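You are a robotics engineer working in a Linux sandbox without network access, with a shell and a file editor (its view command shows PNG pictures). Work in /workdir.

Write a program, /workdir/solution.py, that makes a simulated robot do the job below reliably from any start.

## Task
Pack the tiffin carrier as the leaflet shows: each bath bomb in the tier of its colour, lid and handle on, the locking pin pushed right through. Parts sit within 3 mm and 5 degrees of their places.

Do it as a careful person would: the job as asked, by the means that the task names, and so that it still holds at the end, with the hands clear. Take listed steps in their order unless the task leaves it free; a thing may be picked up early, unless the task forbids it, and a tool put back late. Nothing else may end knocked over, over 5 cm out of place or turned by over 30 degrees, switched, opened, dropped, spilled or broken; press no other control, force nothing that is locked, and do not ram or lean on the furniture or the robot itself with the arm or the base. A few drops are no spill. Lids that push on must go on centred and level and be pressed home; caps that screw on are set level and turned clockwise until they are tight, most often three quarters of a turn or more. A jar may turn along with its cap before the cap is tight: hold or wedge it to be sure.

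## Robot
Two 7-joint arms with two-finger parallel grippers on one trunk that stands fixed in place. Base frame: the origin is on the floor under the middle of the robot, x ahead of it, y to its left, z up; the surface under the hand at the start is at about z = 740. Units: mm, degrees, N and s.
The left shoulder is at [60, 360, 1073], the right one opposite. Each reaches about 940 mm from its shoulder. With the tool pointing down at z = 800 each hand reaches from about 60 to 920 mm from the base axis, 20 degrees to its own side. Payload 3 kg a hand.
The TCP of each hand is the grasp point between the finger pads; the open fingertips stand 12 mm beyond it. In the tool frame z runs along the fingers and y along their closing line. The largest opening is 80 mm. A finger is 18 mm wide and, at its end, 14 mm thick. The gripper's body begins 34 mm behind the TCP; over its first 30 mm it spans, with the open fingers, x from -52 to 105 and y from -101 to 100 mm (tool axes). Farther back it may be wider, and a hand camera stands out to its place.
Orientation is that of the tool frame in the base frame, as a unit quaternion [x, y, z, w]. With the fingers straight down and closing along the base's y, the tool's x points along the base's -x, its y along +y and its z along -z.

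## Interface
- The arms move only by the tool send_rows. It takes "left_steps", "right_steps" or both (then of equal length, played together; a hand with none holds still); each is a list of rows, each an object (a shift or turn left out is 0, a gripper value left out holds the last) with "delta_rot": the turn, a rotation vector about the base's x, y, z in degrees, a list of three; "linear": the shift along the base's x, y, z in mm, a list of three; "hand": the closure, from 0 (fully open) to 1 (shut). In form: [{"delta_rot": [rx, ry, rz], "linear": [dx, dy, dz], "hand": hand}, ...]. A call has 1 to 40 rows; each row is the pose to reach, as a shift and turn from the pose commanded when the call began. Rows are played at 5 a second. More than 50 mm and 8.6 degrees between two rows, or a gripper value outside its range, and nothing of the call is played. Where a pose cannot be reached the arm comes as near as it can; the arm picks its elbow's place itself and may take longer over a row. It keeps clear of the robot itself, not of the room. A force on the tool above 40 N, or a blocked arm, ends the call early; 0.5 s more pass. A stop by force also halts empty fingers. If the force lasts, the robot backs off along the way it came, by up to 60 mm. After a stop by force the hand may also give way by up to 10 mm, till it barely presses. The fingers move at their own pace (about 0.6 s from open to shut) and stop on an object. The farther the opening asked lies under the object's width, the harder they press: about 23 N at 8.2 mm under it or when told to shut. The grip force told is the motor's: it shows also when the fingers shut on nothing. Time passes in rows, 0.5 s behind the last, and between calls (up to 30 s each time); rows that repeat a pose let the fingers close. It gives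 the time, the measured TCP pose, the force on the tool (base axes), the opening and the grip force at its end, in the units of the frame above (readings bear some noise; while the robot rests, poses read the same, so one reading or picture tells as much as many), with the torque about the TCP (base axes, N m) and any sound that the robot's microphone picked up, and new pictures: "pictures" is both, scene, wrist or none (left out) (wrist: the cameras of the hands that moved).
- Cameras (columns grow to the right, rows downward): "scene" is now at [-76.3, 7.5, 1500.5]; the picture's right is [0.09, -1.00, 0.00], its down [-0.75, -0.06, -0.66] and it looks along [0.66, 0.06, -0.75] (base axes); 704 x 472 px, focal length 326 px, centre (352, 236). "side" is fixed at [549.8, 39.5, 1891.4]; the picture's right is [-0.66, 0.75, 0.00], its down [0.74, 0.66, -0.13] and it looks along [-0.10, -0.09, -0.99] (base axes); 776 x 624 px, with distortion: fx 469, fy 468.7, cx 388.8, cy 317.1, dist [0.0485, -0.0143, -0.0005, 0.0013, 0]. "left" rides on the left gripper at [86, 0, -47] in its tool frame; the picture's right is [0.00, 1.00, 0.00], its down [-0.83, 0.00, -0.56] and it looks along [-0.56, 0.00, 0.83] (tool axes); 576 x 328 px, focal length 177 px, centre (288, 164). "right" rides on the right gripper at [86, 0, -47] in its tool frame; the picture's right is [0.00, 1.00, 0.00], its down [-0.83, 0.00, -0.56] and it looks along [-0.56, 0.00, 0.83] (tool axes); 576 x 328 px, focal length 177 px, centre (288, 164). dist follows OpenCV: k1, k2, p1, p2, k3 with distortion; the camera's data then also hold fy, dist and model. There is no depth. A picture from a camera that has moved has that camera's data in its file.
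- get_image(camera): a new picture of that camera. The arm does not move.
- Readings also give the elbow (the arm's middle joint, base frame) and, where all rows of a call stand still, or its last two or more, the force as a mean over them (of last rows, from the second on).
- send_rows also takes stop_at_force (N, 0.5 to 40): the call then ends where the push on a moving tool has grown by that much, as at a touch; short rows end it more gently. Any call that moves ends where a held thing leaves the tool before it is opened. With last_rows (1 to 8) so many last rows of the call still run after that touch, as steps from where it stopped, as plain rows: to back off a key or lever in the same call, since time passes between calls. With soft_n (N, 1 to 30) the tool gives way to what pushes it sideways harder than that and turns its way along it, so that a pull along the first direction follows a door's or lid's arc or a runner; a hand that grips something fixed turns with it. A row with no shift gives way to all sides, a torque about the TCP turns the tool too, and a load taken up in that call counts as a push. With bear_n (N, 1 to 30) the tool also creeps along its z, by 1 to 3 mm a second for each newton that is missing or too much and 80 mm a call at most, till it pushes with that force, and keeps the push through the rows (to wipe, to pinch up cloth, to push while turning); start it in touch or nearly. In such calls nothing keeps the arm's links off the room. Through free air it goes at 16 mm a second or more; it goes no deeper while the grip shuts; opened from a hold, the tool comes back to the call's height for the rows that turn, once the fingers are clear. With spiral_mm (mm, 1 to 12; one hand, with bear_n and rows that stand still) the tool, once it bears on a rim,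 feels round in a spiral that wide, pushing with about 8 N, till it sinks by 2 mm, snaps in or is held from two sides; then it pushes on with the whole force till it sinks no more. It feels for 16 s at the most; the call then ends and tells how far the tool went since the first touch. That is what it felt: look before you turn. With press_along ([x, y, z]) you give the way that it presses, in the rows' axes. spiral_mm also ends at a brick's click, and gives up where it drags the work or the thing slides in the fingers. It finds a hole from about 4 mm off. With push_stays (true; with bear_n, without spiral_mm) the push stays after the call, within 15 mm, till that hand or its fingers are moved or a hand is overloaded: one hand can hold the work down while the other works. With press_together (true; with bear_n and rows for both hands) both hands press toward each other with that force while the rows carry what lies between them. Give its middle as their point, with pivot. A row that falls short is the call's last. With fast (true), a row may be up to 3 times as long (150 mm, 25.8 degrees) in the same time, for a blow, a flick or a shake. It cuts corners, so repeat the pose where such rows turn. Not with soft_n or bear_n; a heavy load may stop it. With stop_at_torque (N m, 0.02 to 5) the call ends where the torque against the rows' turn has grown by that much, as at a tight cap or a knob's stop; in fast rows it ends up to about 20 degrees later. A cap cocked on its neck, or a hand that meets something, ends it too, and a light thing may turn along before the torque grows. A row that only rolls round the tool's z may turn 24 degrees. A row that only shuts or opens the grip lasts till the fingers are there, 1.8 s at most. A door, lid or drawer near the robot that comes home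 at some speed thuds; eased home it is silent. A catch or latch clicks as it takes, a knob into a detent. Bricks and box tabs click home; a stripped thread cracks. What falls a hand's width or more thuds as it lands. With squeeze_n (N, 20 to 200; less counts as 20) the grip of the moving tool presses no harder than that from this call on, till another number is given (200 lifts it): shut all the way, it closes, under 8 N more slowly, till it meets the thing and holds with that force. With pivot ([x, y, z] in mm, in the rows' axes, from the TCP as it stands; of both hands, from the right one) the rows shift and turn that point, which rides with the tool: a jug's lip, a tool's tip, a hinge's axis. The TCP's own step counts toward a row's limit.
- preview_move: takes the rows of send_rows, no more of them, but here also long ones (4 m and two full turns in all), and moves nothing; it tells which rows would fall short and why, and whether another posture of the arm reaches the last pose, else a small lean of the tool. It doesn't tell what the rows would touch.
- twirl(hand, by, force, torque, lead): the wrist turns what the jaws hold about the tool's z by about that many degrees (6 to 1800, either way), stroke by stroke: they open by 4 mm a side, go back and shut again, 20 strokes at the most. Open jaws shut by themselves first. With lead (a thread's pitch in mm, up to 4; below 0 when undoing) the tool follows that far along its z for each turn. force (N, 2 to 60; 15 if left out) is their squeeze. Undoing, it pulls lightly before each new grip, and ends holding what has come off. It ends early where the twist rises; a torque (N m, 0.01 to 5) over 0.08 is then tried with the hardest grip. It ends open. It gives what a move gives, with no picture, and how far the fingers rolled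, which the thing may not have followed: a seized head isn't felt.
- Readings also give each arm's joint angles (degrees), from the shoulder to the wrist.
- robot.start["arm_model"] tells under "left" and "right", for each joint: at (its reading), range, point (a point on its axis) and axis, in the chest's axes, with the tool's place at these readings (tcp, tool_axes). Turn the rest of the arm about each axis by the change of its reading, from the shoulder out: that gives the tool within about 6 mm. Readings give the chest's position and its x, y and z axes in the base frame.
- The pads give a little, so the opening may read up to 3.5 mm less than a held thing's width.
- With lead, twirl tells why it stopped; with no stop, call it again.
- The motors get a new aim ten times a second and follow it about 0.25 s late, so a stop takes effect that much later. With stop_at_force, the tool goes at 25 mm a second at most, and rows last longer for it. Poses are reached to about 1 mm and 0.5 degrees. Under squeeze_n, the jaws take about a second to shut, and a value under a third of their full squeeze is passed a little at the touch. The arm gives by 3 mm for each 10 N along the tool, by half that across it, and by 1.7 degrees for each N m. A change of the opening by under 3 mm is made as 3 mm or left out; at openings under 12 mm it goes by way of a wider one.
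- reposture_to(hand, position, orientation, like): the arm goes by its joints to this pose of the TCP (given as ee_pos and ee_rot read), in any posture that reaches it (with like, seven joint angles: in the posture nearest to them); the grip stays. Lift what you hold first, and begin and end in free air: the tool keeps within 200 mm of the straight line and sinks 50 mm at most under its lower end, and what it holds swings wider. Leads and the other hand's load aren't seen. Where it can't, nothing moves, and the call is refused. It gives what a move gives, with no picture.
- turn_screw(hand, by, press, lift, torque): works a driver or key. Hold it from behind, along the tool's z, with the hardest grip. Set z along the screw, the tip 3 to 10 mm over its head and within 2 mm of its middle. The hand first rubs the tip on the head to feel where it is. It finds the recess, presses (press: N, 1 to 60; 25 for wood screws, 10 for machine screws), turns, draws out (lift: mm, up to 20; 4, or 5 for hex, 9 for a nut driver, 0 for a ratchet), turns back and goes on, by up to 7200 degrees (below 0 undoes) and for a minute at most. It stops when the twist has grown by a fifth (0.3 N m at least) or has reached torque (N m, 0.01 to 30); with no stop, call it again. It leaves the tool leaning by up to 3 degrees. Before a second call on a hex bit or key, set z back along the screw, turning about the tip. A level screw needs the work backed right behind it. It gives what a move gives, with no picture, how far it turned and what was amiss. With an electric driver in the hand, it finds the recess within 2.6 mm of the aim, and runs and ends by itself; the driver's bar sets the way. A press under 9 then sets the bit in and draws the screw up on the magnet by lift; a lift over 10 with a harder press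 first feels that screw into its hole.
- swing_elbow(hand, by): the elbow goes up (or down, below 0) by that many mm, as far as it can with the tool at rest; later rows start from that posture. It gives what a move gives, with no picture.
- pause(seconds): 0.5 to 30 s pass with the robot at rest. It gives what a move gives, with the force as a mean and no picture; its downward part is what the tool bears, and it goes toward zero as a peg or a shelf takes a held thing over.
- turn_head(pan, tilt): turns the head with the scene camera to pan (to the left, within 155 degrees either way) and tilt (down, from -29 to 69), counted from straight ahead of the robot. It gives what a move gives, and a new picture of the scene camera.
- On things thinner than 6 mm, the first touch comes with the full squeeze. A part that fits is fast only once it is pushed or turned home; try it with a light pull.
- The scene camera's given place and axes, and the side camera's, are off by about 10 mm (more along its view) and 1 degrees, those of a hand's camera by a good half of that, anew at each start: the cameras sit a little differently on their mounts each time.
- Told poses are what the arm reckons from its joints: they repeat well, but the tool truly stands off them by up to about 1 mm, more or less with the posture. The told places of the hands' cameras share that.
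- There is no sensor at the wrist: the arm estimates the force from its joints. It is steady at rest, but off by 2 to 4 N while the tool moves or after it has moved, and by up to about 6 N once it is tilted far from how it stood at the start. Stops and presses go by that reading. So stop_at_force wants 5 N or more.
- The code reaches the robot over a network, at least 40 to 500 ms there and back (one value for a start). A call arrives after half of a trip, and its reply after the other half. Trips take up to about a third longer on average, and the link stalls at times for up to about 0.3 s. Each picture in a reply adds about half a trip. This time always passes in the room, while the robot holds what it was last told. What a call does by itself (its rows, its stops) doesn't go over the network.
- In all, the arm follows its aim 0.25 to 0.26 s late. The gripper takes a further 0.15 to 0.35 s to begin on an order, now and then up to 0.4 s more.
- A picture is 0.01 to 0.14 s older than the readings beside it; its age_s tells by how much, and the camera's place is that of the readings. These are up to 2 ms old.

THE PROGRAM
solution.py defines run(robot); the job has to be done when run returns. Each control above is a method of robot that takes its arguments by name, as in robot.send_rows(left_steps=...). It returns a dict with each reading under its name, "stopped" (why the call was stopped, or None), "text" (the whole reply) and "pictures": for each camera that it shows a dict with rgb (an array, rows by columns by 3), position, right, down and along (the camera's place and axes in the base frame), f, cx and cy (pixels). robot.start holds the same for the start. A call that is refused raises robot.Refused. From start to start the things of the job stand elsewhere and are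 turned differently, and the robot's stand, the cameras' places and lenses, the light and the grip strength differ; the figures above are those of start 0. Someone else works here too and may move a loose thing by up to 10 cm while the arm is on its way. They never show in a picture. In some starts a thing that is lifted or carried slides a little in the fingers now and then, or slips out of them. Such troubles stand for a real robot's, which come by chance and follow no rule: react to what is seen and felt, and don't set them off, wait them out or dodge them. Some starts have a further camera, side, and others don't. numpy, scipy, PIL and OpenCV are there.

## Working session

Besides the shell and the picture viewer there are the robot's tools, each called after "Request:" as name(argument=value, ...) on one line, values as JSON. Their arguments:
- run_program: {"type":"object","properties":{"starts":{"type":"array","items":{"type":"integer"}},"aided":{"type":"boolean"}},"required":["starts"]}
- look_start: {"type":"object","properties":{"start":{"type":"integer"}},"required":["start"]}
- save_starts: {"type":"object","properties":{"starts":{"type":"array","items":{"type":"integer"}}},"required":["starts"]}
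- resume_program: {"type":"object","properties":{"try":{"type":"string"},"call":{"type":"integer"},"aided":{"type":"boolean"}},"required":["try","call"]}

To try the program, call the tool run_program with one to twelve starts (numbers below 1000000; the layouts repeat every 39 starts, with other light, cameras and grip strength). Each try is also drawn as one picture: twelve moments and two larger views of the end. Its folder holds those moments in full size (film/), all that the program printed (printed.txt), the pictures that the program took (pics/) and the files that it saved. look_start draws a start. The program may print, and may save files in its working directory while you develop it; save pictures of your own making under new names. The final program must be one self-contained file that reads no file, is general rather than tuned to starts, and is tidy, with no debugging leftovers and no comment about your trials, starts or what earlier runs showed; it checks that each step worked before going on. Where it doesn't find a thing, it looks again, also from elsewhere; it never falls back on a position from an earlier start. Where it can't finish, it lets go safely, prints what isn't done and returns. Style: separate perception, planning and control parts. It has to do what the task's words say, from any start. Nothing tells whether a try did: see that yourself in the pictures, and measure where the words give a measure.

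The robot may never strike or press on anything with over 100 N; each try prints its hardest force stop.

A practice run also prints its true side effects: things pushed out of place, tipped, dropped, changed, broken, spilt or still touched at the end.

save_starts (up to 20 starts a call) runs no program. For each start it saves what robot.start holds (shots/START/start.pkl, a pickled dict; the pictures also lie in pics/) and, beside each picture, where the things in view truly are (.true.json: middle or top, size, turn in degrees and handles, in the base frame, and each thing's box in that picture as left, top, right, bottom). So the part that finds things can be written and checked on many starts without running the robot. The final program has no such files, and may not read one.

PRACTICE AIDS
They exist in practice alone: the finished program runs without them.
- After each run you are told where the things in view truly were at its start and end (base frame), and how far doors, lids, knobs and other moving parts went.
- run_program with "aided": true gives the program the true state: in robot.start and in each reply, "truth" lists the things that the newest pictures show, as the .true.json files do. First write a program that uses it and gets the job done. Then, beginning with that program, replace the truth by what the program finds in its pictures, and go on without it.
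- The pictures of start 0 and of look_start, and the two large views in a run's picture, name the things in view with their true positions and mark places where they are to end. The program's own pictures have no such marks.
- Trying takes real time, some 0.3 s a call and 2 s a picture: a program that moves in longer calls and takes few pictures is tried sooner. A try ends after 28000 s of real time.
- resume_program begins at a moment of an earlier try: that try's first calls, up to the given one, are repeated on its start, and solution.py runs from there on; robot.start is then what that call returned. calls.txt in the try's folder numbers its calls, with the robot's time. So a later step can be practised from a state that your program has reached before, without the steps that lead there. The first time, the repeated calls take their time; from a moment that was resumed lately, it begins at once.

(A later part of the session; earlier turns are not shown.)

```bash
cd /workdir && ls && wc -l src/*.py && cat dev/lg.sh && dev/lg.sh 035_start17 88 145 'zzzz' 220 | head -200
```

```text
dev
pics
runs
shots
solution.py
src
start0
  168 src/a_geometry.py
  187 src/b_models.py
  190 src/c_perception.py
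  322 src/c_scene.py
   92 src/d_kinematics.py
  376 src/e_planning.py
   98 src/f_control.py
  346 src/g_job.py
 1779 total
#!/bin/bash
# lg.sh run from to : compact log
awk -v a=$2 -v b=$3 '{n=$1; gsub(/[][]/,"",n); if (n+0>=a && n+0<=b) print}' runs/$1/log.txt | sed -E 's/  +/ /g; s/bath //g; s/\[ /[/g; s/ \]/]/g; s/ [0-9.]+s / /; s/@None//g; s/ tilt 0.0//g; s/-0\. /0 /g; s/0\. /0 /g' | grep -v "${4:-slide True}" | cut -c1-${5:-190}
[88] ADVANCE green bomb green tier []
[89] grip left 44 -> 43.8 0.0
[89] route left [606. 410 828.] [400 430 1330.] [16] 0s
[91] elbow left 73 [154.5 14.6] [132 37 -154 121 15 94 -24]
[93] elbow left 20 [156.8 13.2] [129 38 -157 112 14 103 -28]
[93] go left [400 430 1330.] [0.2 0.4] [129 38 -157 112 14 103 -28] dq 157.0
[94] reposture left [-10.7 -33. -0.8 112.1 0 100.6 -11.]
[94] route left [400 430 1330.] [614. 413. 828.] [16] 0s
[96] go left [614. 413. 828.] [0.7 0.4] [-8 24 3 126 -2 30 14] dq 3.0
[97] pic [1] green tier [613.5 412.2 740.] yaw 136.0 sup 0.95/152 ERR [-0.5 0.2 0.] 0.0
[97] in_tier 1 green tier True [3.5 7.] ERR [0.1 -0.4 -0.8]
[97] TROUBLE the green bomb has moved
[97] ADVANCE green bomb green tier []
[98] grip left 44 -> 43.8 0.0
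[98] route left [614. 413. 828.] [614. 412. 828.] [1] 0s
[99] go left [614. 412. 828.] [0.6 0.3] [-8 24 2 126 -2 30 16] dq 3.0
[100] pic [2] green tier [613.4 412.3 740.] yaw 135.9 sup 0.96/152 ERR [-0.6 0.3 0.] -0.1
[100] in_tier 2 green tier True [4. 7.] ERR [-0.4 0 -0.8]
[101] slide True miss [-0.3 0.2 0 -0.1 -0.2 0.] F [0.7 -0.5 1.3]
[102] pic [2, 3] green tier [613.3 412.2 740.] yaw 136.0 sup 0.97/287 ERR [-0.7 0.2 0.] -0.0
[103] slide True miss [-0.1 0.2 -0.2 -0.1 -0.2 0.1] F [1.1 0.5 1.2]
[104] grip left 51.4 -> 51.5 0.1
[105] slide True miss [0 0.3 -1.2 -0.1 -0.2 0.1] F [0.6 0.2 4.1]
[106] grip left 0 -> 47.4 41.9
[108] pic [4] green bomb@left slip [0 0.4 0.4 -0.2 0 0.] sup 0.83/24 ERR [-0.6 0.3 -0.9]
[108] cpu 2s
[108] ADVANCE green bomb left []
[108] route left [613. 412. 808.] [613. 412. 828.] [620 417. 825.] [1, 3] 0s
[110] go left [620 417. 825.] [0.1 0.4] [-4 26 -1 124 1 30 32] dq 1.0
[110] align [0 0 58.]
[111] pic [5] green tier [613.3 412.2 740.] yaw 136.2 sup 0.86/131 ERR [0.3 0.2 0.] 0.2
[111] left [0.3 0 -0.1 0.1 -0.3 0.5]
[112] STOPPED send_rows stopped in row 10 (left hand): the force on the tool changed by as much as was asked; the 
[112] slide False miss [-1.3 0.3 -7.2 0.3 0.2 0.4] F [0.6 0.1 -1.2]
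[113] at [-0.5 1.3 20.7] ERR [0.1 1. -2.] -2.3 T2
[113] TROUBLE the green bomb is caught
[114] slide True miss [-0.4 -0.1 -0.4 0 0 0.] F [0.9 -1.1 -2.8]
[114] ADVANCE green bomb left []
[114] route left [621. 417. 836.] [621. 418. 845.] [621. 418. 825.] [1, 1] 0s
[116] go left [621. 418. 825.] [0.8 0.] [-6 26 0 124 0 30 32] dq 0.0
[116] align [0 0 58.]
[117] TRUEMOVE green tier [615. 412. 761. 137. 2.] -> [628. 424. 760 134. 0.] tool [621.6 417.6 825.7]
[117] FIND [7] green tier True ERR [0.8 1.4 -1.] 2.4
[117] pic [7] green tier [628.8 425.4 740.] yaw -43.6 sup 0.74/120 ERR [0.8 1.4 -1.] 2.4
[117] TROUBLE the green bomb isn't over its place
[118] slide True miss [-0.1 -0.1 -0.3 0 0 0.] F [0.8 0.2 -1.7]
[118] ADVANCE green bomb left []
[118] route left [622. 418. 836.] [635. 430 845.] [635. 430 825.] [1, 1] 0s
[121] go left [635. 430 825.] [0.6 0.2] [-6 28 -1 121 1 32 33] dq 1.0
[121] align [0 0 58.]
[122] pic [8] green tier [627.6 424.3 740.] yaw -44.7 sup 0.87/131 ERR [-0.4 0.3 0.] 0.3
[123] slide True miss [-0.4 0.3 1. 0 0 0.3] F [0.1 1. -0.6]
[124] pic [9] green tier [627.7 424. 740.] yaw -44.7 sup 0.86/131 ERR [-0.3 0 0.] 0.3
[124] left [-0.3 0 1. 0 0 0.3]
[125] STOPPED send_rows stopped in row 10 (left hand): the force on the tool changed by as much as was asked; the 
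[125] slide False miss [-1.1 0.9 -7.9 0.2 0.7 0.3] F [1. 0.2 -1.9]
[126] at [0.6 -1.9 21.3] ERR [-0.1 1.1 -2.] -2.1 T3
[126] TROUBLE the green bomb is caught
[127] slide True miss [-0.5 0.1 -0.3 0.1 -0.3 0.] F [1. -0.4 -2.]
[127] ADVANCE green bomb left []
[127] route left [636. 428. 836.] [636. 430 845.] [636. 430 825.] [1, 1] 0s
[129] go left [636. 430 825.] [0.8 0.3] [-6 28 0 120 0 32 30] dq 1.0
[129] align [0 0 58.]
[130] TRUEMOVE green tier [630 424. 761. 136. 3.] -> [632. 427. 759. 134. 0.] tool [636.9 430 825.]
[130] pic [11] green tier [631.5 426.3 740.] yaw -45.9 sup 0.88/130 ERR [-0.5 -0.7 0.] 0.1
[131] slide True miss [0 0.4 0 -0.1 -0.3 0.1] F [-0.6 -0.6 1.2]
[132] pic [12] green tier [631.5 426.6 740.] yaw -45.9 sup 0.88/131 ERR [-0.5 -0.4 0.] 0.1
[132] left [0.2 0.7 0 -0.1 -0.3 0.1]
[133] STOPPED send_rows stopped in row 10 (left hand): the force on the tool changed by as much as was asked; the 
[133] slide False miss [-1.8 1.1 -7.6 0 0.8 0.2] F [0.4 0.5 -1.6]
[134] at [-0.5 -0.8 21.] ERR [-0.4 -0.7 0.] -0.0
[134] TROUBLE the green bomb is caught
[135] slide True miss [-0.3 0.1 0.1 0 0 0.] F [0.5 0.5 -0.6]
[135] ADVANCE green bomb left []
[135] route left [640 430 836.] [367. 3. 802.] [24] 8s
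[139] go left [367. 3. 802.] [0.8 0.1] [30 20 16 142 -16 20 84] dq 19.0
[139] align [360 0 775.]
[140] pic [14] green bomb@left slip [-0.1 -0.1 0 -1.1 3. -0.2] sup 0.84/72 ERR [-1.3 -0.1 0.6]
[140] left [0.8 0.2 -0.3 0.5 -3.3 -0.2]
[141] slide True miss [-0.1 -0.2 -0.4 0 -0.1 0.] F [0.4 0.8 2.5]
[142] pic [15] green bomb@left slip [-0.1 -0.2 -0.2 -1.1 3.1 -0.1] sup 0.86/72 ERR [-1.5 -0.4 0.7]
[143] grip left 50.5 -> 50.4 0.1
[145] pic [16] green bomb [360.9 -0.3 740.] yaw 140.0 sup 0.91/65 ERR [-0.1 -0.3 -0.8]
[145] cpu 8s
```

```bash
cd /workdir && cat src/g_job.py
```

```text
# ======================================================================================
# The job
# ======================================================================================

GUARD = 8.0  # the force at which a move near other things ends
MOVED = 12.0  # a thing that is this far from where it was expected calls for a new plan
TIGHT = 4.0  # the same for a part in or on another
CAUGHT = 4.5  # a guided part that stays this far behind the hand has caught on something
DELIVERIES = 4  # after so many with one grasp, a part is laid down and taken anew
ATTEMPTS = 20  # for each step
STRETCH = 14  # after so many rows of a route the grip and the posture are checked
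SAG = 12.0  # an elbow that has sunk this far is swung up again
TWISTED = 70.0  # an arm that has drifted this far from its planned posture is parked and set anew


class Packer:
    """Works through the steps, and decides each move from what was last seen and felt."""

    def __init__(self, robot):
        self.rig, self.scene = Rig(robot), Scene()
        self.planner, self.steps = Planner(self.rig, self.scene), leaflet_steps(self.scene)
        self.grasp = None  # by which the part in hand was taken
        self.failed_grasps = []
        self.deliveries = 0  # begun with that grasp
        self.attempts = Counter()
        self.astray = {}  # things that aren't where they were, each with the point around which to seek it

    # ---- Moving about

    def go(self, hand, tool):
        """Takes the hand to a pose. Gives False if there is no free way."""
        rig, legs = self.rig, self.planner.route(hand, tool)
        if not legs:
            return False
        for stretch in (poses[first:first + STRETCH] for poses in legs for first in range(0, len(poses), STRETCH)):
            arrived, stopped = rig.follow(hand, stretch), rig.reading["stopped"]
            self.check_hold()
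            if (sag := self.planner.twist(hand)[1]) > SAG:
                rig.raise_elbow(hand, sag)
            if not arrived:
                self.planner.kinematics[hand].doubtful.append(tool)
                raise Trouble(f"the {hand} arm didn't get there: {stopped or 'it fell short'}")
        rig.trim(hand, tool)
        return True

    def parked(self, hand):
        return self.rig.miss(hand, parking(hand))[0] < 10

    def park(self, hand):
        """Takes the hand up and aside, where its arm has room to untwist."""
        if (self.parked(hand) or self.go(hand, parking(hand))) and self.planner.twist(hand)[0] > TWISTED / 2:
            self.rig.reposture(hand, self.planner.posture(hand, parking(hand)))

    def visit(self, hand, tool):
        """Like go, with the other arm out of the way, and if need be by way of the hand's parking place."""
        self.park(other(hand))
        if self.planner.twist(hand)[0] < TWISTED * (1.5 if self.scene.held() else 1) and self.go(hand, tool):
            return True
        self.park(hand)
        return self.go(hand, tool)

    def placed(self, thing):
        return thing.placed(self.rig.tools)

    # ---- Looking

    def pictures(self, lookouts):
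        """Yields a picture from each lookout that can be reached."""
        for hand, tool in lookouts:
            if self.visit(hand, tool):
                yield self.rig.view(hand)

    def survey(self):
        """Looks over the table with both hands, finds all things and learns how the cameras sit."""
        scene = self.scene
        for hand in HANDS:
            self.park(hand)
        views = list(self.pictures(self.planner.lookouts(None)))
        plain = [part for part in (*scene.tiers, *scene.bombs, scene.lid) if scene.find(views, part, least=0.15)]
        scene.fit(views, plain, (6, 4, 2.5, 2), calibrate=True)
        for part in scene.parts:
            if not scene.find(views, part):
                self.astray[part] = self.placed(part)[:3, 3] if part.known else None
        scene.find(views, scene.rest)
        scene.find_leaflet(views)
        for hand in reversed(HANDS):
            views += self.pictures(self.planner.close_ups(hand))
        scene.fit(views, [part for part in scene.parts if part not in self.astray], (4, 2.5, 1.5), calibrate=True)

    def seek(self, thing):
        """Looks for a thing from one place after another, till two pictures agree on it or one shows it in a tier."""
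        scene, around, views = self.scene, self.astray[thing], []
        for view in self.pictures(self.planner.lookouts(around)):
            views.append(view)
            if (any(scene.find_in_tier(view, thing, tier) for tier in scene.empty_tiers(view) if thing in scene.bombs)
                    or len(views) > 1 and scene.find(views[-6:], thing, around if len(views) < 5 else None)):
                del self.astray[thing]
                return
        raise Trouble(f"the {thing} is nowhere to be seen")

    def lose(self, thing, why="isn't where it was"):
        """Notes that a thing has to be sought on the table."""
        last = self.placed(thing)
        self.astray[thing] = np.r_[last[:2, 3], TABLE]
        if thing.parent is not None:
            thing.parent, thing.pose = None, pose(self.astray[thing]) @ spin(Z, bearing(last[:, 0])) @ thing.stances[0]
        raise Trouble(f"the {thing} {why}")

    def check_hold(self):
        load = self.scene.held()
        if load and not self.rig.holds(load.parent, self.grasp.width):
            self.lose(load, "has left the fingers")

    def measure(self, views, thing):
        """Measures a thing. If it isn't where it was, it is sought close by."""
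        scene, lowest = self.scene, thing.lineage[-2]
        share, length = scene.track(views, thing)
        if share >= SEEN or (length < LEAST_OUTLINE and thing.parent is not None):
            return
        if thing.parent in HANDS:
            if not scene.find_in_hand(views, thing) and share < FAINT:
                raise Trouble(f"the {thing} can't be made out in the hand")
        elif not scene.find(views[-1:], lowest, self.placed(lowest)[:3, 3], least=max(SEEN, share + 0.1)) and share < FAINT:
            self.lose(lowest)

    def check_neighbours(self, view):
        """Finds or notes the parts on the table that the picture doesn't show where they were."""
        for part in self.scene.parts:
            if part.known and part.parent is None and part not in self.astray:
                share, length = self.scene.support([view], part, 3)
                if length > 40 and share < SEEN / 2:
                    self.astray[part] = self.placed(part)[:3, 3]

    def check_bomb(self, view, thing):
        """If the thing is a filled tier on the table, makes sure that the bath bomb is still inside."""
        for bomb in self.scene.bombs:
            if bomb.parent is thing and thing.parent is None and not self.scene.find_in_tier(view, bomb, thing):
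                self.lose(bomb, "isn't in its tier")

    # ---- Taking

    def approach(self, step, part, hand, grasp):
        """Brings the open fingers around a part, and corrects their way by sight."""
        rig, expected, views = self.rig, self.placed(part), []
        standoff = backed_off(expected @ grasp.tool)
        rig.grip(hand, grasp.opening)
        if not self.visit(hand, standoff):
            self.failed_grasps.append(grasp)
            raise Trouble(f"there is no free way to the {part}")
        for distance in (30, LAST_STRETCH if grasp.spread else 0):
            views.append(rig.view(hand))
            self.measure(views, part.parent or part)
            if len(views) == 1:
                self.check_neighbours(views[0])
                self.check_bomb(views[0], part.parent or part)
            if offset(part, self.placed(part), expected) > (TIGHT if part.parent else MOVED) or self.due() is not step:
                raise Trouble(f"the {part} has moved")
            if not rig.slide(hand, backed_off(self.placed(part) @ grasp.tool, distance), GUARD):
                self.failed_grasps.append(grasp)
                rig.slide(hand, standoff)
                raise Trouble(f"the hand met something on its way to the {part}")
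        if grasp.spread:
            rig.grip(hand, grasp.spread)
            rig.slide(hand, rig.aims[hand] @ shift(z=LAST_STRETCH), GUARD)

    def pick(self, step):
        rig, choice = self.rig, self.planner.taking(step, self.failed_grasps)
        if choice is None:
            self.lose(step.part.lineage[-2], "can't be taken as it seems to lie")
        part, hand, grasp = choice
        self.approach(step, part, hand, grasp)
        rig.grip(hand, 0)
        if not rig.holds(hand, grasp.width):
            self.failed_grasps.append(grasp)
            rig.grip(hand, grasp.opening)
            rig.slide(hand, backed_off(rig.aims[hand]))
            raise Trouble(f"the fingers missed the {part}")
        on_target = part.parent is self.scene.frame
        shortfall = (inv(rig.tools[hand]) @ self.placed(part) @ grasp.tool)[2, 3]
        self.grasp, self.deliveries, part.parent = grasp, 0, hand
        part.pose = part.gripped = shift(z=shortfall) @ inv(grasp.tool)
        if on_target:
            self.withdraw(step)
        else:
            rig.slide(hand, shift(z=LIFT) @ rig.aims[hand])
        self.check_hold()
        self.measure([rig.view(hand)], part)

    # ---- Placing

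    def compare(self, step, stroke=None):
        """Measures the held part and its target in the hand's picture, and in the other hand's if that is watching.

        After a guided stroke the target can't be far: the part may at most have dragged it along."""
        self.check_hold()
        part, hand = step.part, step.part.parent
        views = [self.rig.view(camera) for camera in (other(hand), hand) if not self.parked(camera)]
        if step.target and stroke is None:
            self.measure(views, step.target)
        elif step.target:
            self.scene.track(views, step.target, stroke * (1, 1, 0))
        if step.target not in self.scene.tiers:  # a bath bomb has no outline against its own tier
            self.measure(views, part)
        if step.target and len(views) > 1:
            self.scene.fit(views, [step.target, part], (2.5, 1.5))
            part.gripped = part.pose

    def align(self, step, stop):
        """Brings the part, which is still free, to a stop of its way."""
        part, hand, rig = step.part, step.part.parent, self.rig
        for leeway in (1, 1, 1.2, 1.5, 2, 2):
            self.compare(step)
            goal = self.planner.goal(step, stop)
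            miss = offset(part, self.placed(part), goal)
            if miss < step.tolerance * leeway:
                return
            rig.aims[hand] = rig.tools[hand]
            if miss > MOVED or not rig.slide(hand, goal @ inv(part.pose), GUARD):
                break
        raise Trouble(f"the {part} isn't over its place")

    def insert(self, step, way):
        """Takes the held part along its way, till it is on its seat or has slipped from the fingers toward it."""
        part, hand, rig, goal = step.part, step.part.parent, self.rig, partial(self.planner.goal, step)
        self.align(step, way[0])
        for stop in way[1:step.free]:
            rig.slide(hand, goal(stop) @ inv(part.pose), GUARD)
            self.align(step, stop)
        start, tool = goal(way[step.free - 1])[:3, 3], rig.aims[hand]
        strokes = [goal(stop)[:3, 3] - start for stop in way[step.free:]]
        forward = unit(strokes[-1])
        strokes[-1] += step.press * forward
        for stop, stroke, before in zip(way[step.free:], strokes, [0] + strokes):
            rig.slide(hand, pose(stroke) @ tool, GUARD)
            if not rig.holds(hand, self.grasp.width):
                return
            self.compare(step, stroke - before)
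            if (goal(stop) - self.placed(part))[:3, 3] @ forward > CAUGHT:
                raise Trouble(f"the {part} is caught")

    def withdraw(self, step):
        """Draws the held part straight back out of its target."""
        hand = step.part.parent
        self.rig.slide(hand, pose(self.planner.way_out(step)) @ self.rig.aims[hand], 2 * GUARD)

    def let_go(self, step, seat):
        part, hand, rig = step.part, step.part.parent, self.rig
        rig.release(hand, self.grasp.release)
        tool = rig.aims[hand]
        if step.target in self.scene.tiers:  # there is so little room that the bomb or the tier may come along
            rig.slide(hand, backed_off(tool, 12))
            if rig.grip(hand, 40) > 44:
                rig.grip(hand, 0)
                part.pose = part.gripped = inv(self.grasp.tool) @ shift(z=-step.drop)
                raise Trouble(f"the {part} stayed in the fingers")
        part.parent, part.pose = step.target, seat
        rig.slide(hand, backed_off(tool))

    def inspect(self, step, hand):
        """Looks whether a part that was let go sits on its seat; in doubt also from other sides."""
        part, scene, seat, views = step.part, self.scene, step.part.pose, []
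        lookouts = self.planner.side_views(hand, self.placed(part))
        for view in itertools.chain([self.rig.view(hand)], self.pictures(lookouts)):
            views.append(view)
            part.pose = seat
            (self.measure if len(views) > 1 else scene.track)(views, step.target)
            seen = scene.find_in_tier(view, part, step.target) if part in scene.bombs else scene.track(views, part)[0] >= FAINT
            if seen and seated(step):
                part.pose = part.pose if part in scene.bombs else seat
                return
        if not seen:
            self.lose(part)

    def deliver(self, step):
        """Takes the held part to its seat, or else to a lay-by on the table; with no step, to any lay-by."""
        part, choice = self.scene.held(), self.planner.putting(step, self.grasp)
        aim, way = choice or self.planner.putting(None, self.grasp) or (None, None)
        hand = part.parent
        if not (way and self.visit(hand, self.planner.goal(aim, way[0]) @ inv(part.pose))):
            raise Trouble(f"there is no way to put the {part} down")
        if part is self.scene.pin and aim.target and (post := self.planner.watch_post(aim, way)) is not None:
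            self.go(other(hand), post)
        try:
            self.insert(aim, way)
        except Trouble:
            if self.scene.held():
                self.withdraw(aim)
            raise
        self.let_go(aim, shift(z=-aim.drop) @ (aim.ways[0] if part is self.scene.pin and not aim.target else way)[-1])
        if aim.target:
            self.inspect(aim, hand)
        else:
            self.measure([self.rig.view(hand)], part)

    # ---- The whole

    def settled(self, step):
        """Whether to leave a step be. A bath bomb that won't come to its tier's middle is left inside as it is."""
        part, target = step[:2]
        return seated(step) or (part in self.scene.bombs and part.parent is target
                                and (target.parent is not None or self.attempts[part] > ATTEMPTS / 2))

    def due(self):
        return next((step for step in self.steps if not self.settled(step)), None)

    def advance(self, step):
        load = self.scene.held()
        sought = [thing for thing in self.astray if not load or thing is step.target]
        if sought:
            self.seek(sought[0])
        elif load:
            self.deliveries += 1
            self.deliver(step if load in (step.part, step.target) and self.deliveries <= DELIVERIES else None)
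        else:
            self.pick(step)

    def work(self):
        self.survey()
        while (step := self.due()) and self.attempts[step.part] < ATTEMPTS:
            try:
                self.advance(step)
            except Trouble as trouble:
                print(f"Trying anew: {trouble}.")
            self.attempts[step.part] += 1

    def finish(self):
        """Sets down what is still held, and takes both hands clear."""
        for _ in range(3):
            with suppress(Trouble):
                if self.scene.held():
                    self.deliver(None)
                for hand in HANDS:
                    self.park(hand)


def run(robot):
    packer = Packer(robot)
    try:
        packer.work()
    except Trouble as trouble:
        print(f"Giving up: {trouble}.")
    packer.finish()
    for step in itertools.filterfalse(seated, packer.steps):
        print(f"Not done: the {step.part} isn't in its place.")
```

```bash
cd /workdir && cat src/a_geometry.py src/b_models.py
```

```text
"""Packs a tiffin carrier with two arms and their hand cameras.

Sections: geometry, models of the parts, perception, planning, control, and the job itself.
Units are mm, degrees and N. A pose is a 4 x 4 matrix.
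"""
import itertools
from collections import Counter, namedtuple
from contextlib import suppress
from functools import cached_property, lru_cache, partial

import cv2
import numpy as np
from numpy.linalg import inv, norm
from scipy.ndimage import median_filter
from scipy.spatial import ConvexHull, KDTree
from scipy.spatial.transform import Rotation

# ======================================================================================
# Geometry
# ======================================================================================

X, Y, Z = np.eye(3)


def unit(v):
    v = np.asarray(v, float)
    return v / np.maximum(norm(v, axis=-1, keepdims=True), 1e-12)


def pose(position=(0, 0, 0), rotation=np.eye(3)):
    result = np.eye(4)
    result[:3, :3], result[:3, 3] = rotation, position
    return result


def shift(x=0.0, y=0.0, z=0.0):
    return pose((x, y, z))


def spin(axis, degrees=1.0):
    return pose(rotation=Rotation.from_rotvec(np.asarray(axis, float) * degrees, degrees=True).as_matrix())


def carry(frame, points):
    return np.asarray(points, float) @ frame[:3, :3].T + frame[:3, 3]


def difference(target, source):
    """The shift and the rotation vector that lead from one pose to another, as six numbers."""
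    turn = Rotation.from_matrix(target[:3, :3] @ source[:3, :3].T).as_rotvec(degrees=True)
    return np.r_[target[:3, 3] - source[:3, 3], turn]


def moved(source, step):
    return pose(source[:3, 3] + step[:3], spin(step[3:])[:3, :3] @ source[:3, :3])


def bearing(direction):
    return np.degrees(np.arctan2(direction[1], direction[0]))


def angle_between(a, b):
    return np.degrees(np.arccos(np.clip(unit(a) @ unit(b), -1, 1)))


def wrap(degrees, period=360.0):
    return (degrees + period / 2) % period - period / 2


def box(xs, ys, zs):
    return np.array(list(itertools.product(xs, ys, zs)), float)


def rod(start, end, radius, end_radius=None):
    """The corners of a cylinder or a cone's frustum."""
    start, end = np.array(start, float), np.array(end, float)
    along = unit(end - start)
    across = unit(np.cross(along, Y if abs(along[1]) < 0.9 else X))
    sides = 48 if radius > 15 else 20
    angles = np.arange(sides)[:, None] * 2 * np.pi / sides
    ring = (np.cos(angles) * across + np.sin(angles) * np.cross(along, across)) * (1 + 3.3 / sides ** 2)
    return np.vstack([start + ring * radius, end + ring * (radius if end_radius is None else end_radius)])


class Solid:
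    """A convex body of one material, from which a convex hollow may be taken away."""

    def __init__(self, material, corners, hollow=None):
        self.material = material
        self.hull = ConvexHull(corners)
        self.corners = self.hull.points
        self.planes = np.unique(self.hull.equations.round(5), axis=0)
        self.hollow = None if hollow is None else Solid(material, hollow)
        self.centre = (self.corners.min(0) + self.corners.max(0)) / 2
        self.radius = norm(self.corners - self.centre, axis=1).max()

    def at(self, frame):
        return Solid(self.material, carry(frame, self.corners), self.hollow and carry(frame, self.hollow.corners))

    @cached_property
    def edges(self):
        """The edges in short pieces: each piece's two ends and the normals of its two faces."""
        hull, found = self.hull, []
        for face, neighbours in enumerate(hull.neighbors):
            for k, other in enumerate(neighbours):
                first, second = hull.equations[face, :3], hull.equations[other, :3]
                if other > face and first @ second < 0.9999:
                    start, end = self.corners[np.delete(hull.simplices[face], k)]
                    stops = np.linspace(start, end, int(norm(end - start) / 15) + 2)
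                    found += [[a, b, first, second] for a, b in zip(stops, stops[1:])]
        return np.array(found).transpose(1, 0, 2)

    @cached_property
    def skin(self):
        """Points spread over the convex surface, and the normals there."""
        spacing = 3.0 if self.radius < 120 else 8.0
        points, normals = [], []
        for triangle, plane in zip(self.corners[self.hull.simplices], self.hull.equations):
            n = int(norm(triangle - np.roll(triangle, 1, 0), axis=1).max() / spacing) + 1
            i, j = np.triu_indices(n + 1)
            points.append(np.column_stack([i, j - i, n - j]) @ triangle / n)
            normals.append(np.tile(plane[:3], (len(i), 1)))
        points, normals = np.vstack(points), np.vstack(normals)
        _, first = np.unique(np.round(points / spacing), axis=0, return_index=True)
        return points[first], normals[first]

    @cached_property
    def surface(self):
        """Points spread over the real surface, the hollow's included."""
        points = np.vstack([self.skin[0], self.corners] + ([self.hollow.skin[0]] if self.hollow else []))
        return points[self.distance(points) < 0.05]

    def distance(self, points):
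        """Signed distance to the surface; off the corners it is somewhat too small."""
        outer = (points @ self.planes[:, :3].T + self.planes[:, 3]).max(-1)
        return outer if self.hollow is None else np.maximum(outer, -self.hollow.distance(points))

    def span(self, eye, rays):
        slope = rays @ self.planes[:, :3].T
        reach = -(self.planes[:, :3] @ eye + self.planes[:, 3]) / np.where(slope == 0, 1e-12, slope)
        return np.where(slope < 0, reach, -np.inf).max(1), np.where(slope < 0, np.inf, reach).min(1)

    def first_hit(self, eye, rays):
        """How far each unit ray from the eye runs before it meets the solid."""
        result = np.full(len(rays), np.inf)
        to_centre = self.centre - eye
        near = np.flatnonzero(to_centre @ to_centre - (rays @ to_centre) ** 2 < self.radius ** 2)
        if len(near):
            enter, leave = self.span(eye, rays[near])
            if self.hollow:
                hollow_enter, hollow_leave = self.hollow.span(eye, rays[near])
                enter = np.where((hollow_enter <= enter) & (enter < hollow_leave), hollow_leave, enter)
            result[near] = np.where((enter < leave) & (enter > 0), enter, np.inf)
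        return result

    def outline(self, eye, focal):
        """Points on the contour as the eye sees it, about three pixels apart, with tangents and outward normals."""
        start, end, first, second = self.edges
        sight = eye - start
        seen = ((sight * first).sum(1) > 0) != ((sight * second).sum(1) > 0)
        start, along, outward, sight = start[seen], (end - start)[seen], unit(first + second)[seen], sight[seen]
        pixels = norm(np.cross(along, unit(sight)), axis=1) * focal / norm(sight + along / -2, axis=1)
        counts = np.diff(np.round(np.cumsum(np.r_[0, np.minimum(pixels / 3, 60)]))).astype(int)
        edge = np.repeat(np.arange(len(counts)), counts)
        fraction = (np.arange(len(edge)) - (np.cumsum(counts) - counts)[edge] + 0.5) / counts[edge]
        return start[edge] + along[edge] * fraction[:, None], unit(along[edge]), outward[edge]



# ======================================================================================
# Models of the parts and of the hands
# ======================================================================================

TABLE = 740.0
COLOURS = ("green", "yellow", "pink", "blue")  # the leaflet's order, from the bottom up
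HANDS = ("left", "right")
DOWN = spin(Y, 180)  # the tool, pointing straight down
FINGER_REACH = 12.0  # of the fingertips beyond the TCP
CAMERA = shift(86, 0, -47) @ spin(Y, -34)  # on the tool; it looks along its z

# Heights above each part's own underside.
TIER_FLOOR, TIER_RIM, TIER_FOOT, LUG_BOTTOM = 7.0, 38.0, 4.0, 22.5
FRAME_RIM, HANDLE_SEAT, UPRIGHT_HOLE, UPRIGHT_TOP = 9.8, 164.5, 176.2, 187.7
GRIP_AXIS, BOMB_TOP, REST_BOARD = 67.3, 22.0, 8.0
# The handle's half length, and the pin, whose origin is where its head meets its shaft.
SOCKET_FACE, SHAFT = 53.0, 119.3

ROUND, TWOFOLD = [spin(Z, yaw) for yaw in range(0, 360, 20)], [spin(Z, 0), spin(Z, 180)]

Grasp = namedtuple("Grasp", "tool width opening release cost spread", defaults=(0,))
Grasp.__doc__ = """The tool's pose on a part, the part's width there, the opening before, the widening after, a handicap,
and, inside a tier, the opening to which the fingers spread for the last stretch of their way."""
LAST_STRETCH = 10.0
BOMB_GRIP = 13.0  # how far down a bath bomb the fingers reach


class Thing:
    """A rigid thing. Its pose is told in its parent: the base frame (None), a hand (its name) or another thing."""

    def __init__(self, name, solids, stances=(np.eye(4),), perches=(), twins=(np.eye(4),), grasps=()):
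        self.name, self.solids, self.grasps = name, solids, grasps
        self.stances, self.perches = stances, perches  # its poses over a point of the table: on it, and on the rest
        self.twins = twins  # turns that leave it looking the same
        self.pose = self.parent = None
        self.gripped = np.eye(4)  # its pose in the hand when it was taken, or after it last slid

    def __repr__(self):
        return self.name

    @property
    def lineage(self):
        """The thing itself, what it rests on or hangs in, and so on outward."""
        return [self] + (self.parent.lineage if isinstance(self.parent, Thing) else [self.parent])

    @property
    def known(self):
        return all(thing.pose is not None for thing in self.lineage[:-1])

    @property
    def holder(self):
        return self.lineage[-1]

    def parent_pose(self, tools):
        if isinstance(self.parent, Thing):
            return self.parent.placed(tools)
        return np.eye(4) if self.parent is None else tools[self.parent]

    def placed(self, tools):
        """Its pose in the base frame, with the hands at the given poses."""
        return self.parent_pose(tools) @ self.pose

    @cached_property
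    def corners(self):
        return np.vstack([solid.corners for solid in self.solids])

    @cached_property
    def cloud(self):
        return np.vstack([solid.surface for solid in self.solids])


def mirrored(material, corners, axes="x"):
    """The solid and its mirror images across the named axes."""
    signs = [(1, -1) if axis in axes else (1,) for axis in "xyz"]
    return [Solid(material, corners * sign) for sign in itertools.product(*signs)]


def disc(bottom, top, radius, top_radius=None):
    return rod(Z * bottom, Z * top, radius, top_radius)


def from_above(point, yaw=0, tilt=0):
    """The tool at a point, turned about the vertical, and tilted about its closing line toward its camera."""
    return pose(point) @ spin(Z, yaw) @ spin(Y, -tilt) @ DOWN


def make_bomb(colour):
    grasps = [Grasp(from_above(Z * (BOMB_TOP - BOMB_GRIP), yaw, tilt) @ shift(z=-FINGER_REACH), 47.5, 62, 3.1, abs(tilt))
              for yaw in range(0, 360, 20) for tilt in (0, -20, 20)]
    return Thing(f"{colour} bath bomb", [Solid(colour, disc(0, 20.5, 24.6, 23.3))], twins=ROUND, grasps=grasps)


def grasps_in_tier(bomb):
    """Inside a tier the fingers have room only across its middle, square to the way that the bath bomb lies off it."""
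    middle = Z * (TIER_FLOOR + BOMB_TOP + 2.5 - LAST_STRETCH + FINGER_REACH)
    return [Grasp(inv(bomb.pose) @ from_above(middle, bearing(bomb.pose[:, 3]) + yaw), 47.5, 44, 3.1, 0, 51.4) for yaw in (0, 180)]


def make_tier(colour):
    cup = Solid(colour, disc(TIER_FOOT, TIER_RIM, 44), hollow=disc(TIER_FLOOR, 60, 40.8))
    lug = np.vstack([box((42.6, 54), (7.8, 11.1), (LUG_BOTTOM + 4, 34)), box((42.6, 54), (10.7, 11.1), (LUG_BOTTOM,))])
    # The wall is pinched between the lugs, with the fingertips just above the bath bomb.
    wall = (0, 42.2, TIER_FLOOR + BOMB_TOP + 2.3 + FINGER_REACH)
    grasps = [Grasp(spin(Z, side + aside) @ from_above(wall, yaw), 3.5, 16, 9, abs(aside))
              for side in (0, 180) for aside in (0, -25, 25, -50, 50) for yaw in (0, 180)]
    solids = [cup, Solid(colour, disc(0, TIER_FOOT, 39.5)), *mirrored("brass", lug, "xy")]
    return Thing(f"{colour} tier", solids, twins=TWOFOLD, grasps=grasps)


def make_frame():
    base = Solid("brass", disc(0, FRAME_RIM, 44), hollow=disc(4, 20, 40.8))
    upright = np.vstack([box((45.8, 49.2), (-6.6, 6.6), (0, 182)), box((46, 49), (-3.8, 3.8), (UPRIGHT_TOP,))])
    return Thing("frame", [base, *mirrored("brass", upright)], twins=TWOFOLD)


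def make_lid():
    dome = Solid("white", np.vstack([disc(TIER_FOOT, 6.7, 44), disc(6.7, 14, 30, 12)]))
    solids = [dome, Solid("white", disc(0, TIER_FOOT, 39.5)), Solid("brass", disc(14, 28, 10))]
    grasps = [Grasp(from_above(Z * (27.5 + abs(tilt) / 10), yaw, tilt), 19, 36, 10, abs(tilt) / 4)
              for yaw in range(0, 360, 20) for tilt in (0, -20, 20)]
    return Thing("lid", solids, twins=ROUND, grasps=grasps)


def make_handle():
    solids = [Solid("grip", rod((-27.5, 0, GRIP_AXIS), (27.5, 0, GRIP_AXIS), 7.7))]
    solids += mirrored("brass", box((42, SOCKET_FACE), (-10.4, 10.4), (0, 27.1)))
    bend = [(32 + 15.5 * np.cos(a), 0, GRIP_AXIS - 15.5 * (1 - np.sin(a))) for a in np.radians([0, 30, 60, 90])]
    bow = [(47.5, 0, 27.1), *bend, (26.5, 0, GRIP_AXIS)]
    for start, end in zip(bow, bow[1:]):
        solids += mirrored("brass", rod(start, end, 2.8))
    grasps = [Grasp(from_above(Z * (GRIP_AXIS - 3), yaw, tilt), 14.5, 36, 12, abs(tilt) / 20)
              for yaw in (0, 180) for tilt in (0, -15, 15, -30, 30)]
    # A handle that lies on its side is taken slantwise by a socket, so that the same grip can set it upright.
    grasps += [Grasp(from_above((end * 47.5, side * 7, 19), 90 * facing, -side * facing * tilt), 10.5, 24, 8, 4)
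               for end, side, facing in itertools.product((1, -1), repeat=3) for tilt in (30, 40, 50, 60, 70, 90)]
    stances = [np.eye(4), shift(z=10.4) @ spin(X, 92.5)]
    return Thing("handle", solids, stances, [shift(z=REST_BOARD)], TWOFOLD, grasps)


def make_pin():
    solids = [Solid("red", rod(X * -19.5, X * 0, 6.9)), Solid("steel", rod(X * 0, X * (SHAFT - 5), 2.3)),
              Solid("steel", rod(X * (SHAFT - 5), X * SHAFT, 2.3, 0.8))]
    # The hand leans back, clear of the handle, with its fingers behind the head's face.
    grasps = []
    for lift, tilt, extra in itertools.product((0, 3, 9.8), (40, 45, 50, 55, 60), (0, 3)):
        back = extra + 1 + FINGER_REACH * np.sin(np.radians(tilt)) + 9 * np.cos(np.radians(tilt))
        if back < 21:
            handicap = lift / 4 + abs(40 - tilt) / 10 + extra
            grasps.append(Grasp(from_above((-back, 0, lift), 180, -tilt), 13.5, 26, 10, handicap))
    # Where its head is boxed in, it is first shifted by its shaft.
    grasps += [Grasp(from_above((x, 0, 7.3 + x * 0.04), yaw), 4.3, 16, 9, 3 + x / 25) for x in (20, 45, 70) for yaw in (0, 180)]
    rolls = [spin(X, roll) for roll in (0, -15, 15, -30, 30, -45, 45)]
    return Thing("locking pin", solids, [shift(z=6.6) @ spin(Y, 2.2)], [shift(z=22.1)], rolls, grasps)


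def make_rest():
    blocks = [box((x - 4, x + 4), (-33, -13), (REST_BOARD, 24)) for x in (-30, 45)]
    board = box((-65, 65), (-37.5, 37.5), (0, REST_BOARD))
    return Thing("handle rest", [Solid("wood", corners) for corners in (board, *blocks)])


def make_leaflet():
    sheet = np.vstack([box((-210, 210), (0, 4), (0,)), box((-210, 210), (152, 156), (266,))])
    return Thing("leaflet", [Solid("paper", sheet)])


@lru_cache(None)
def fingers(opening):
    tip = box((-9, 9), (0, 13.2), (-7, FINGER_REACH))
    root = np.vstack([box((-9, 9), (0, 14), (-7,)), box((-10.5, 10.5), (0, 26.5), (-36, -20))])
    return [solid for corners in (tip, root) for solid in mirrored("hand", corners + Y * opening / 2, "y")]


PALM = [Solid("hand", corners) for corners in (
    np.vstack([box((-18, 18), (-103, 103), (-34,)), box((-31, 31), (-103, 103), (-100, -92))]),  # body
    box((-52, -20), (-16, 16), (-85, -45)),  # connector
    np.vstack([box((74, 93), (-14, 14), (-48,)), box((74, 108), (-14, 14), (-83, -66))]),  # camera
    np.vstack([box((25,), (-10, 10), (-108, -85)), box((85,), (-10, 10), (-85, -62))]),  # its stalk
    np.vstack([disc(-160, -100, 45), box((-30, 30), (-97, 60), (-150, -112))]),  # flange
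    disc(-295, -160, 46))]  # wrist


def hand_solids(opening):
    return fingers(round(opening)) + PALM
```

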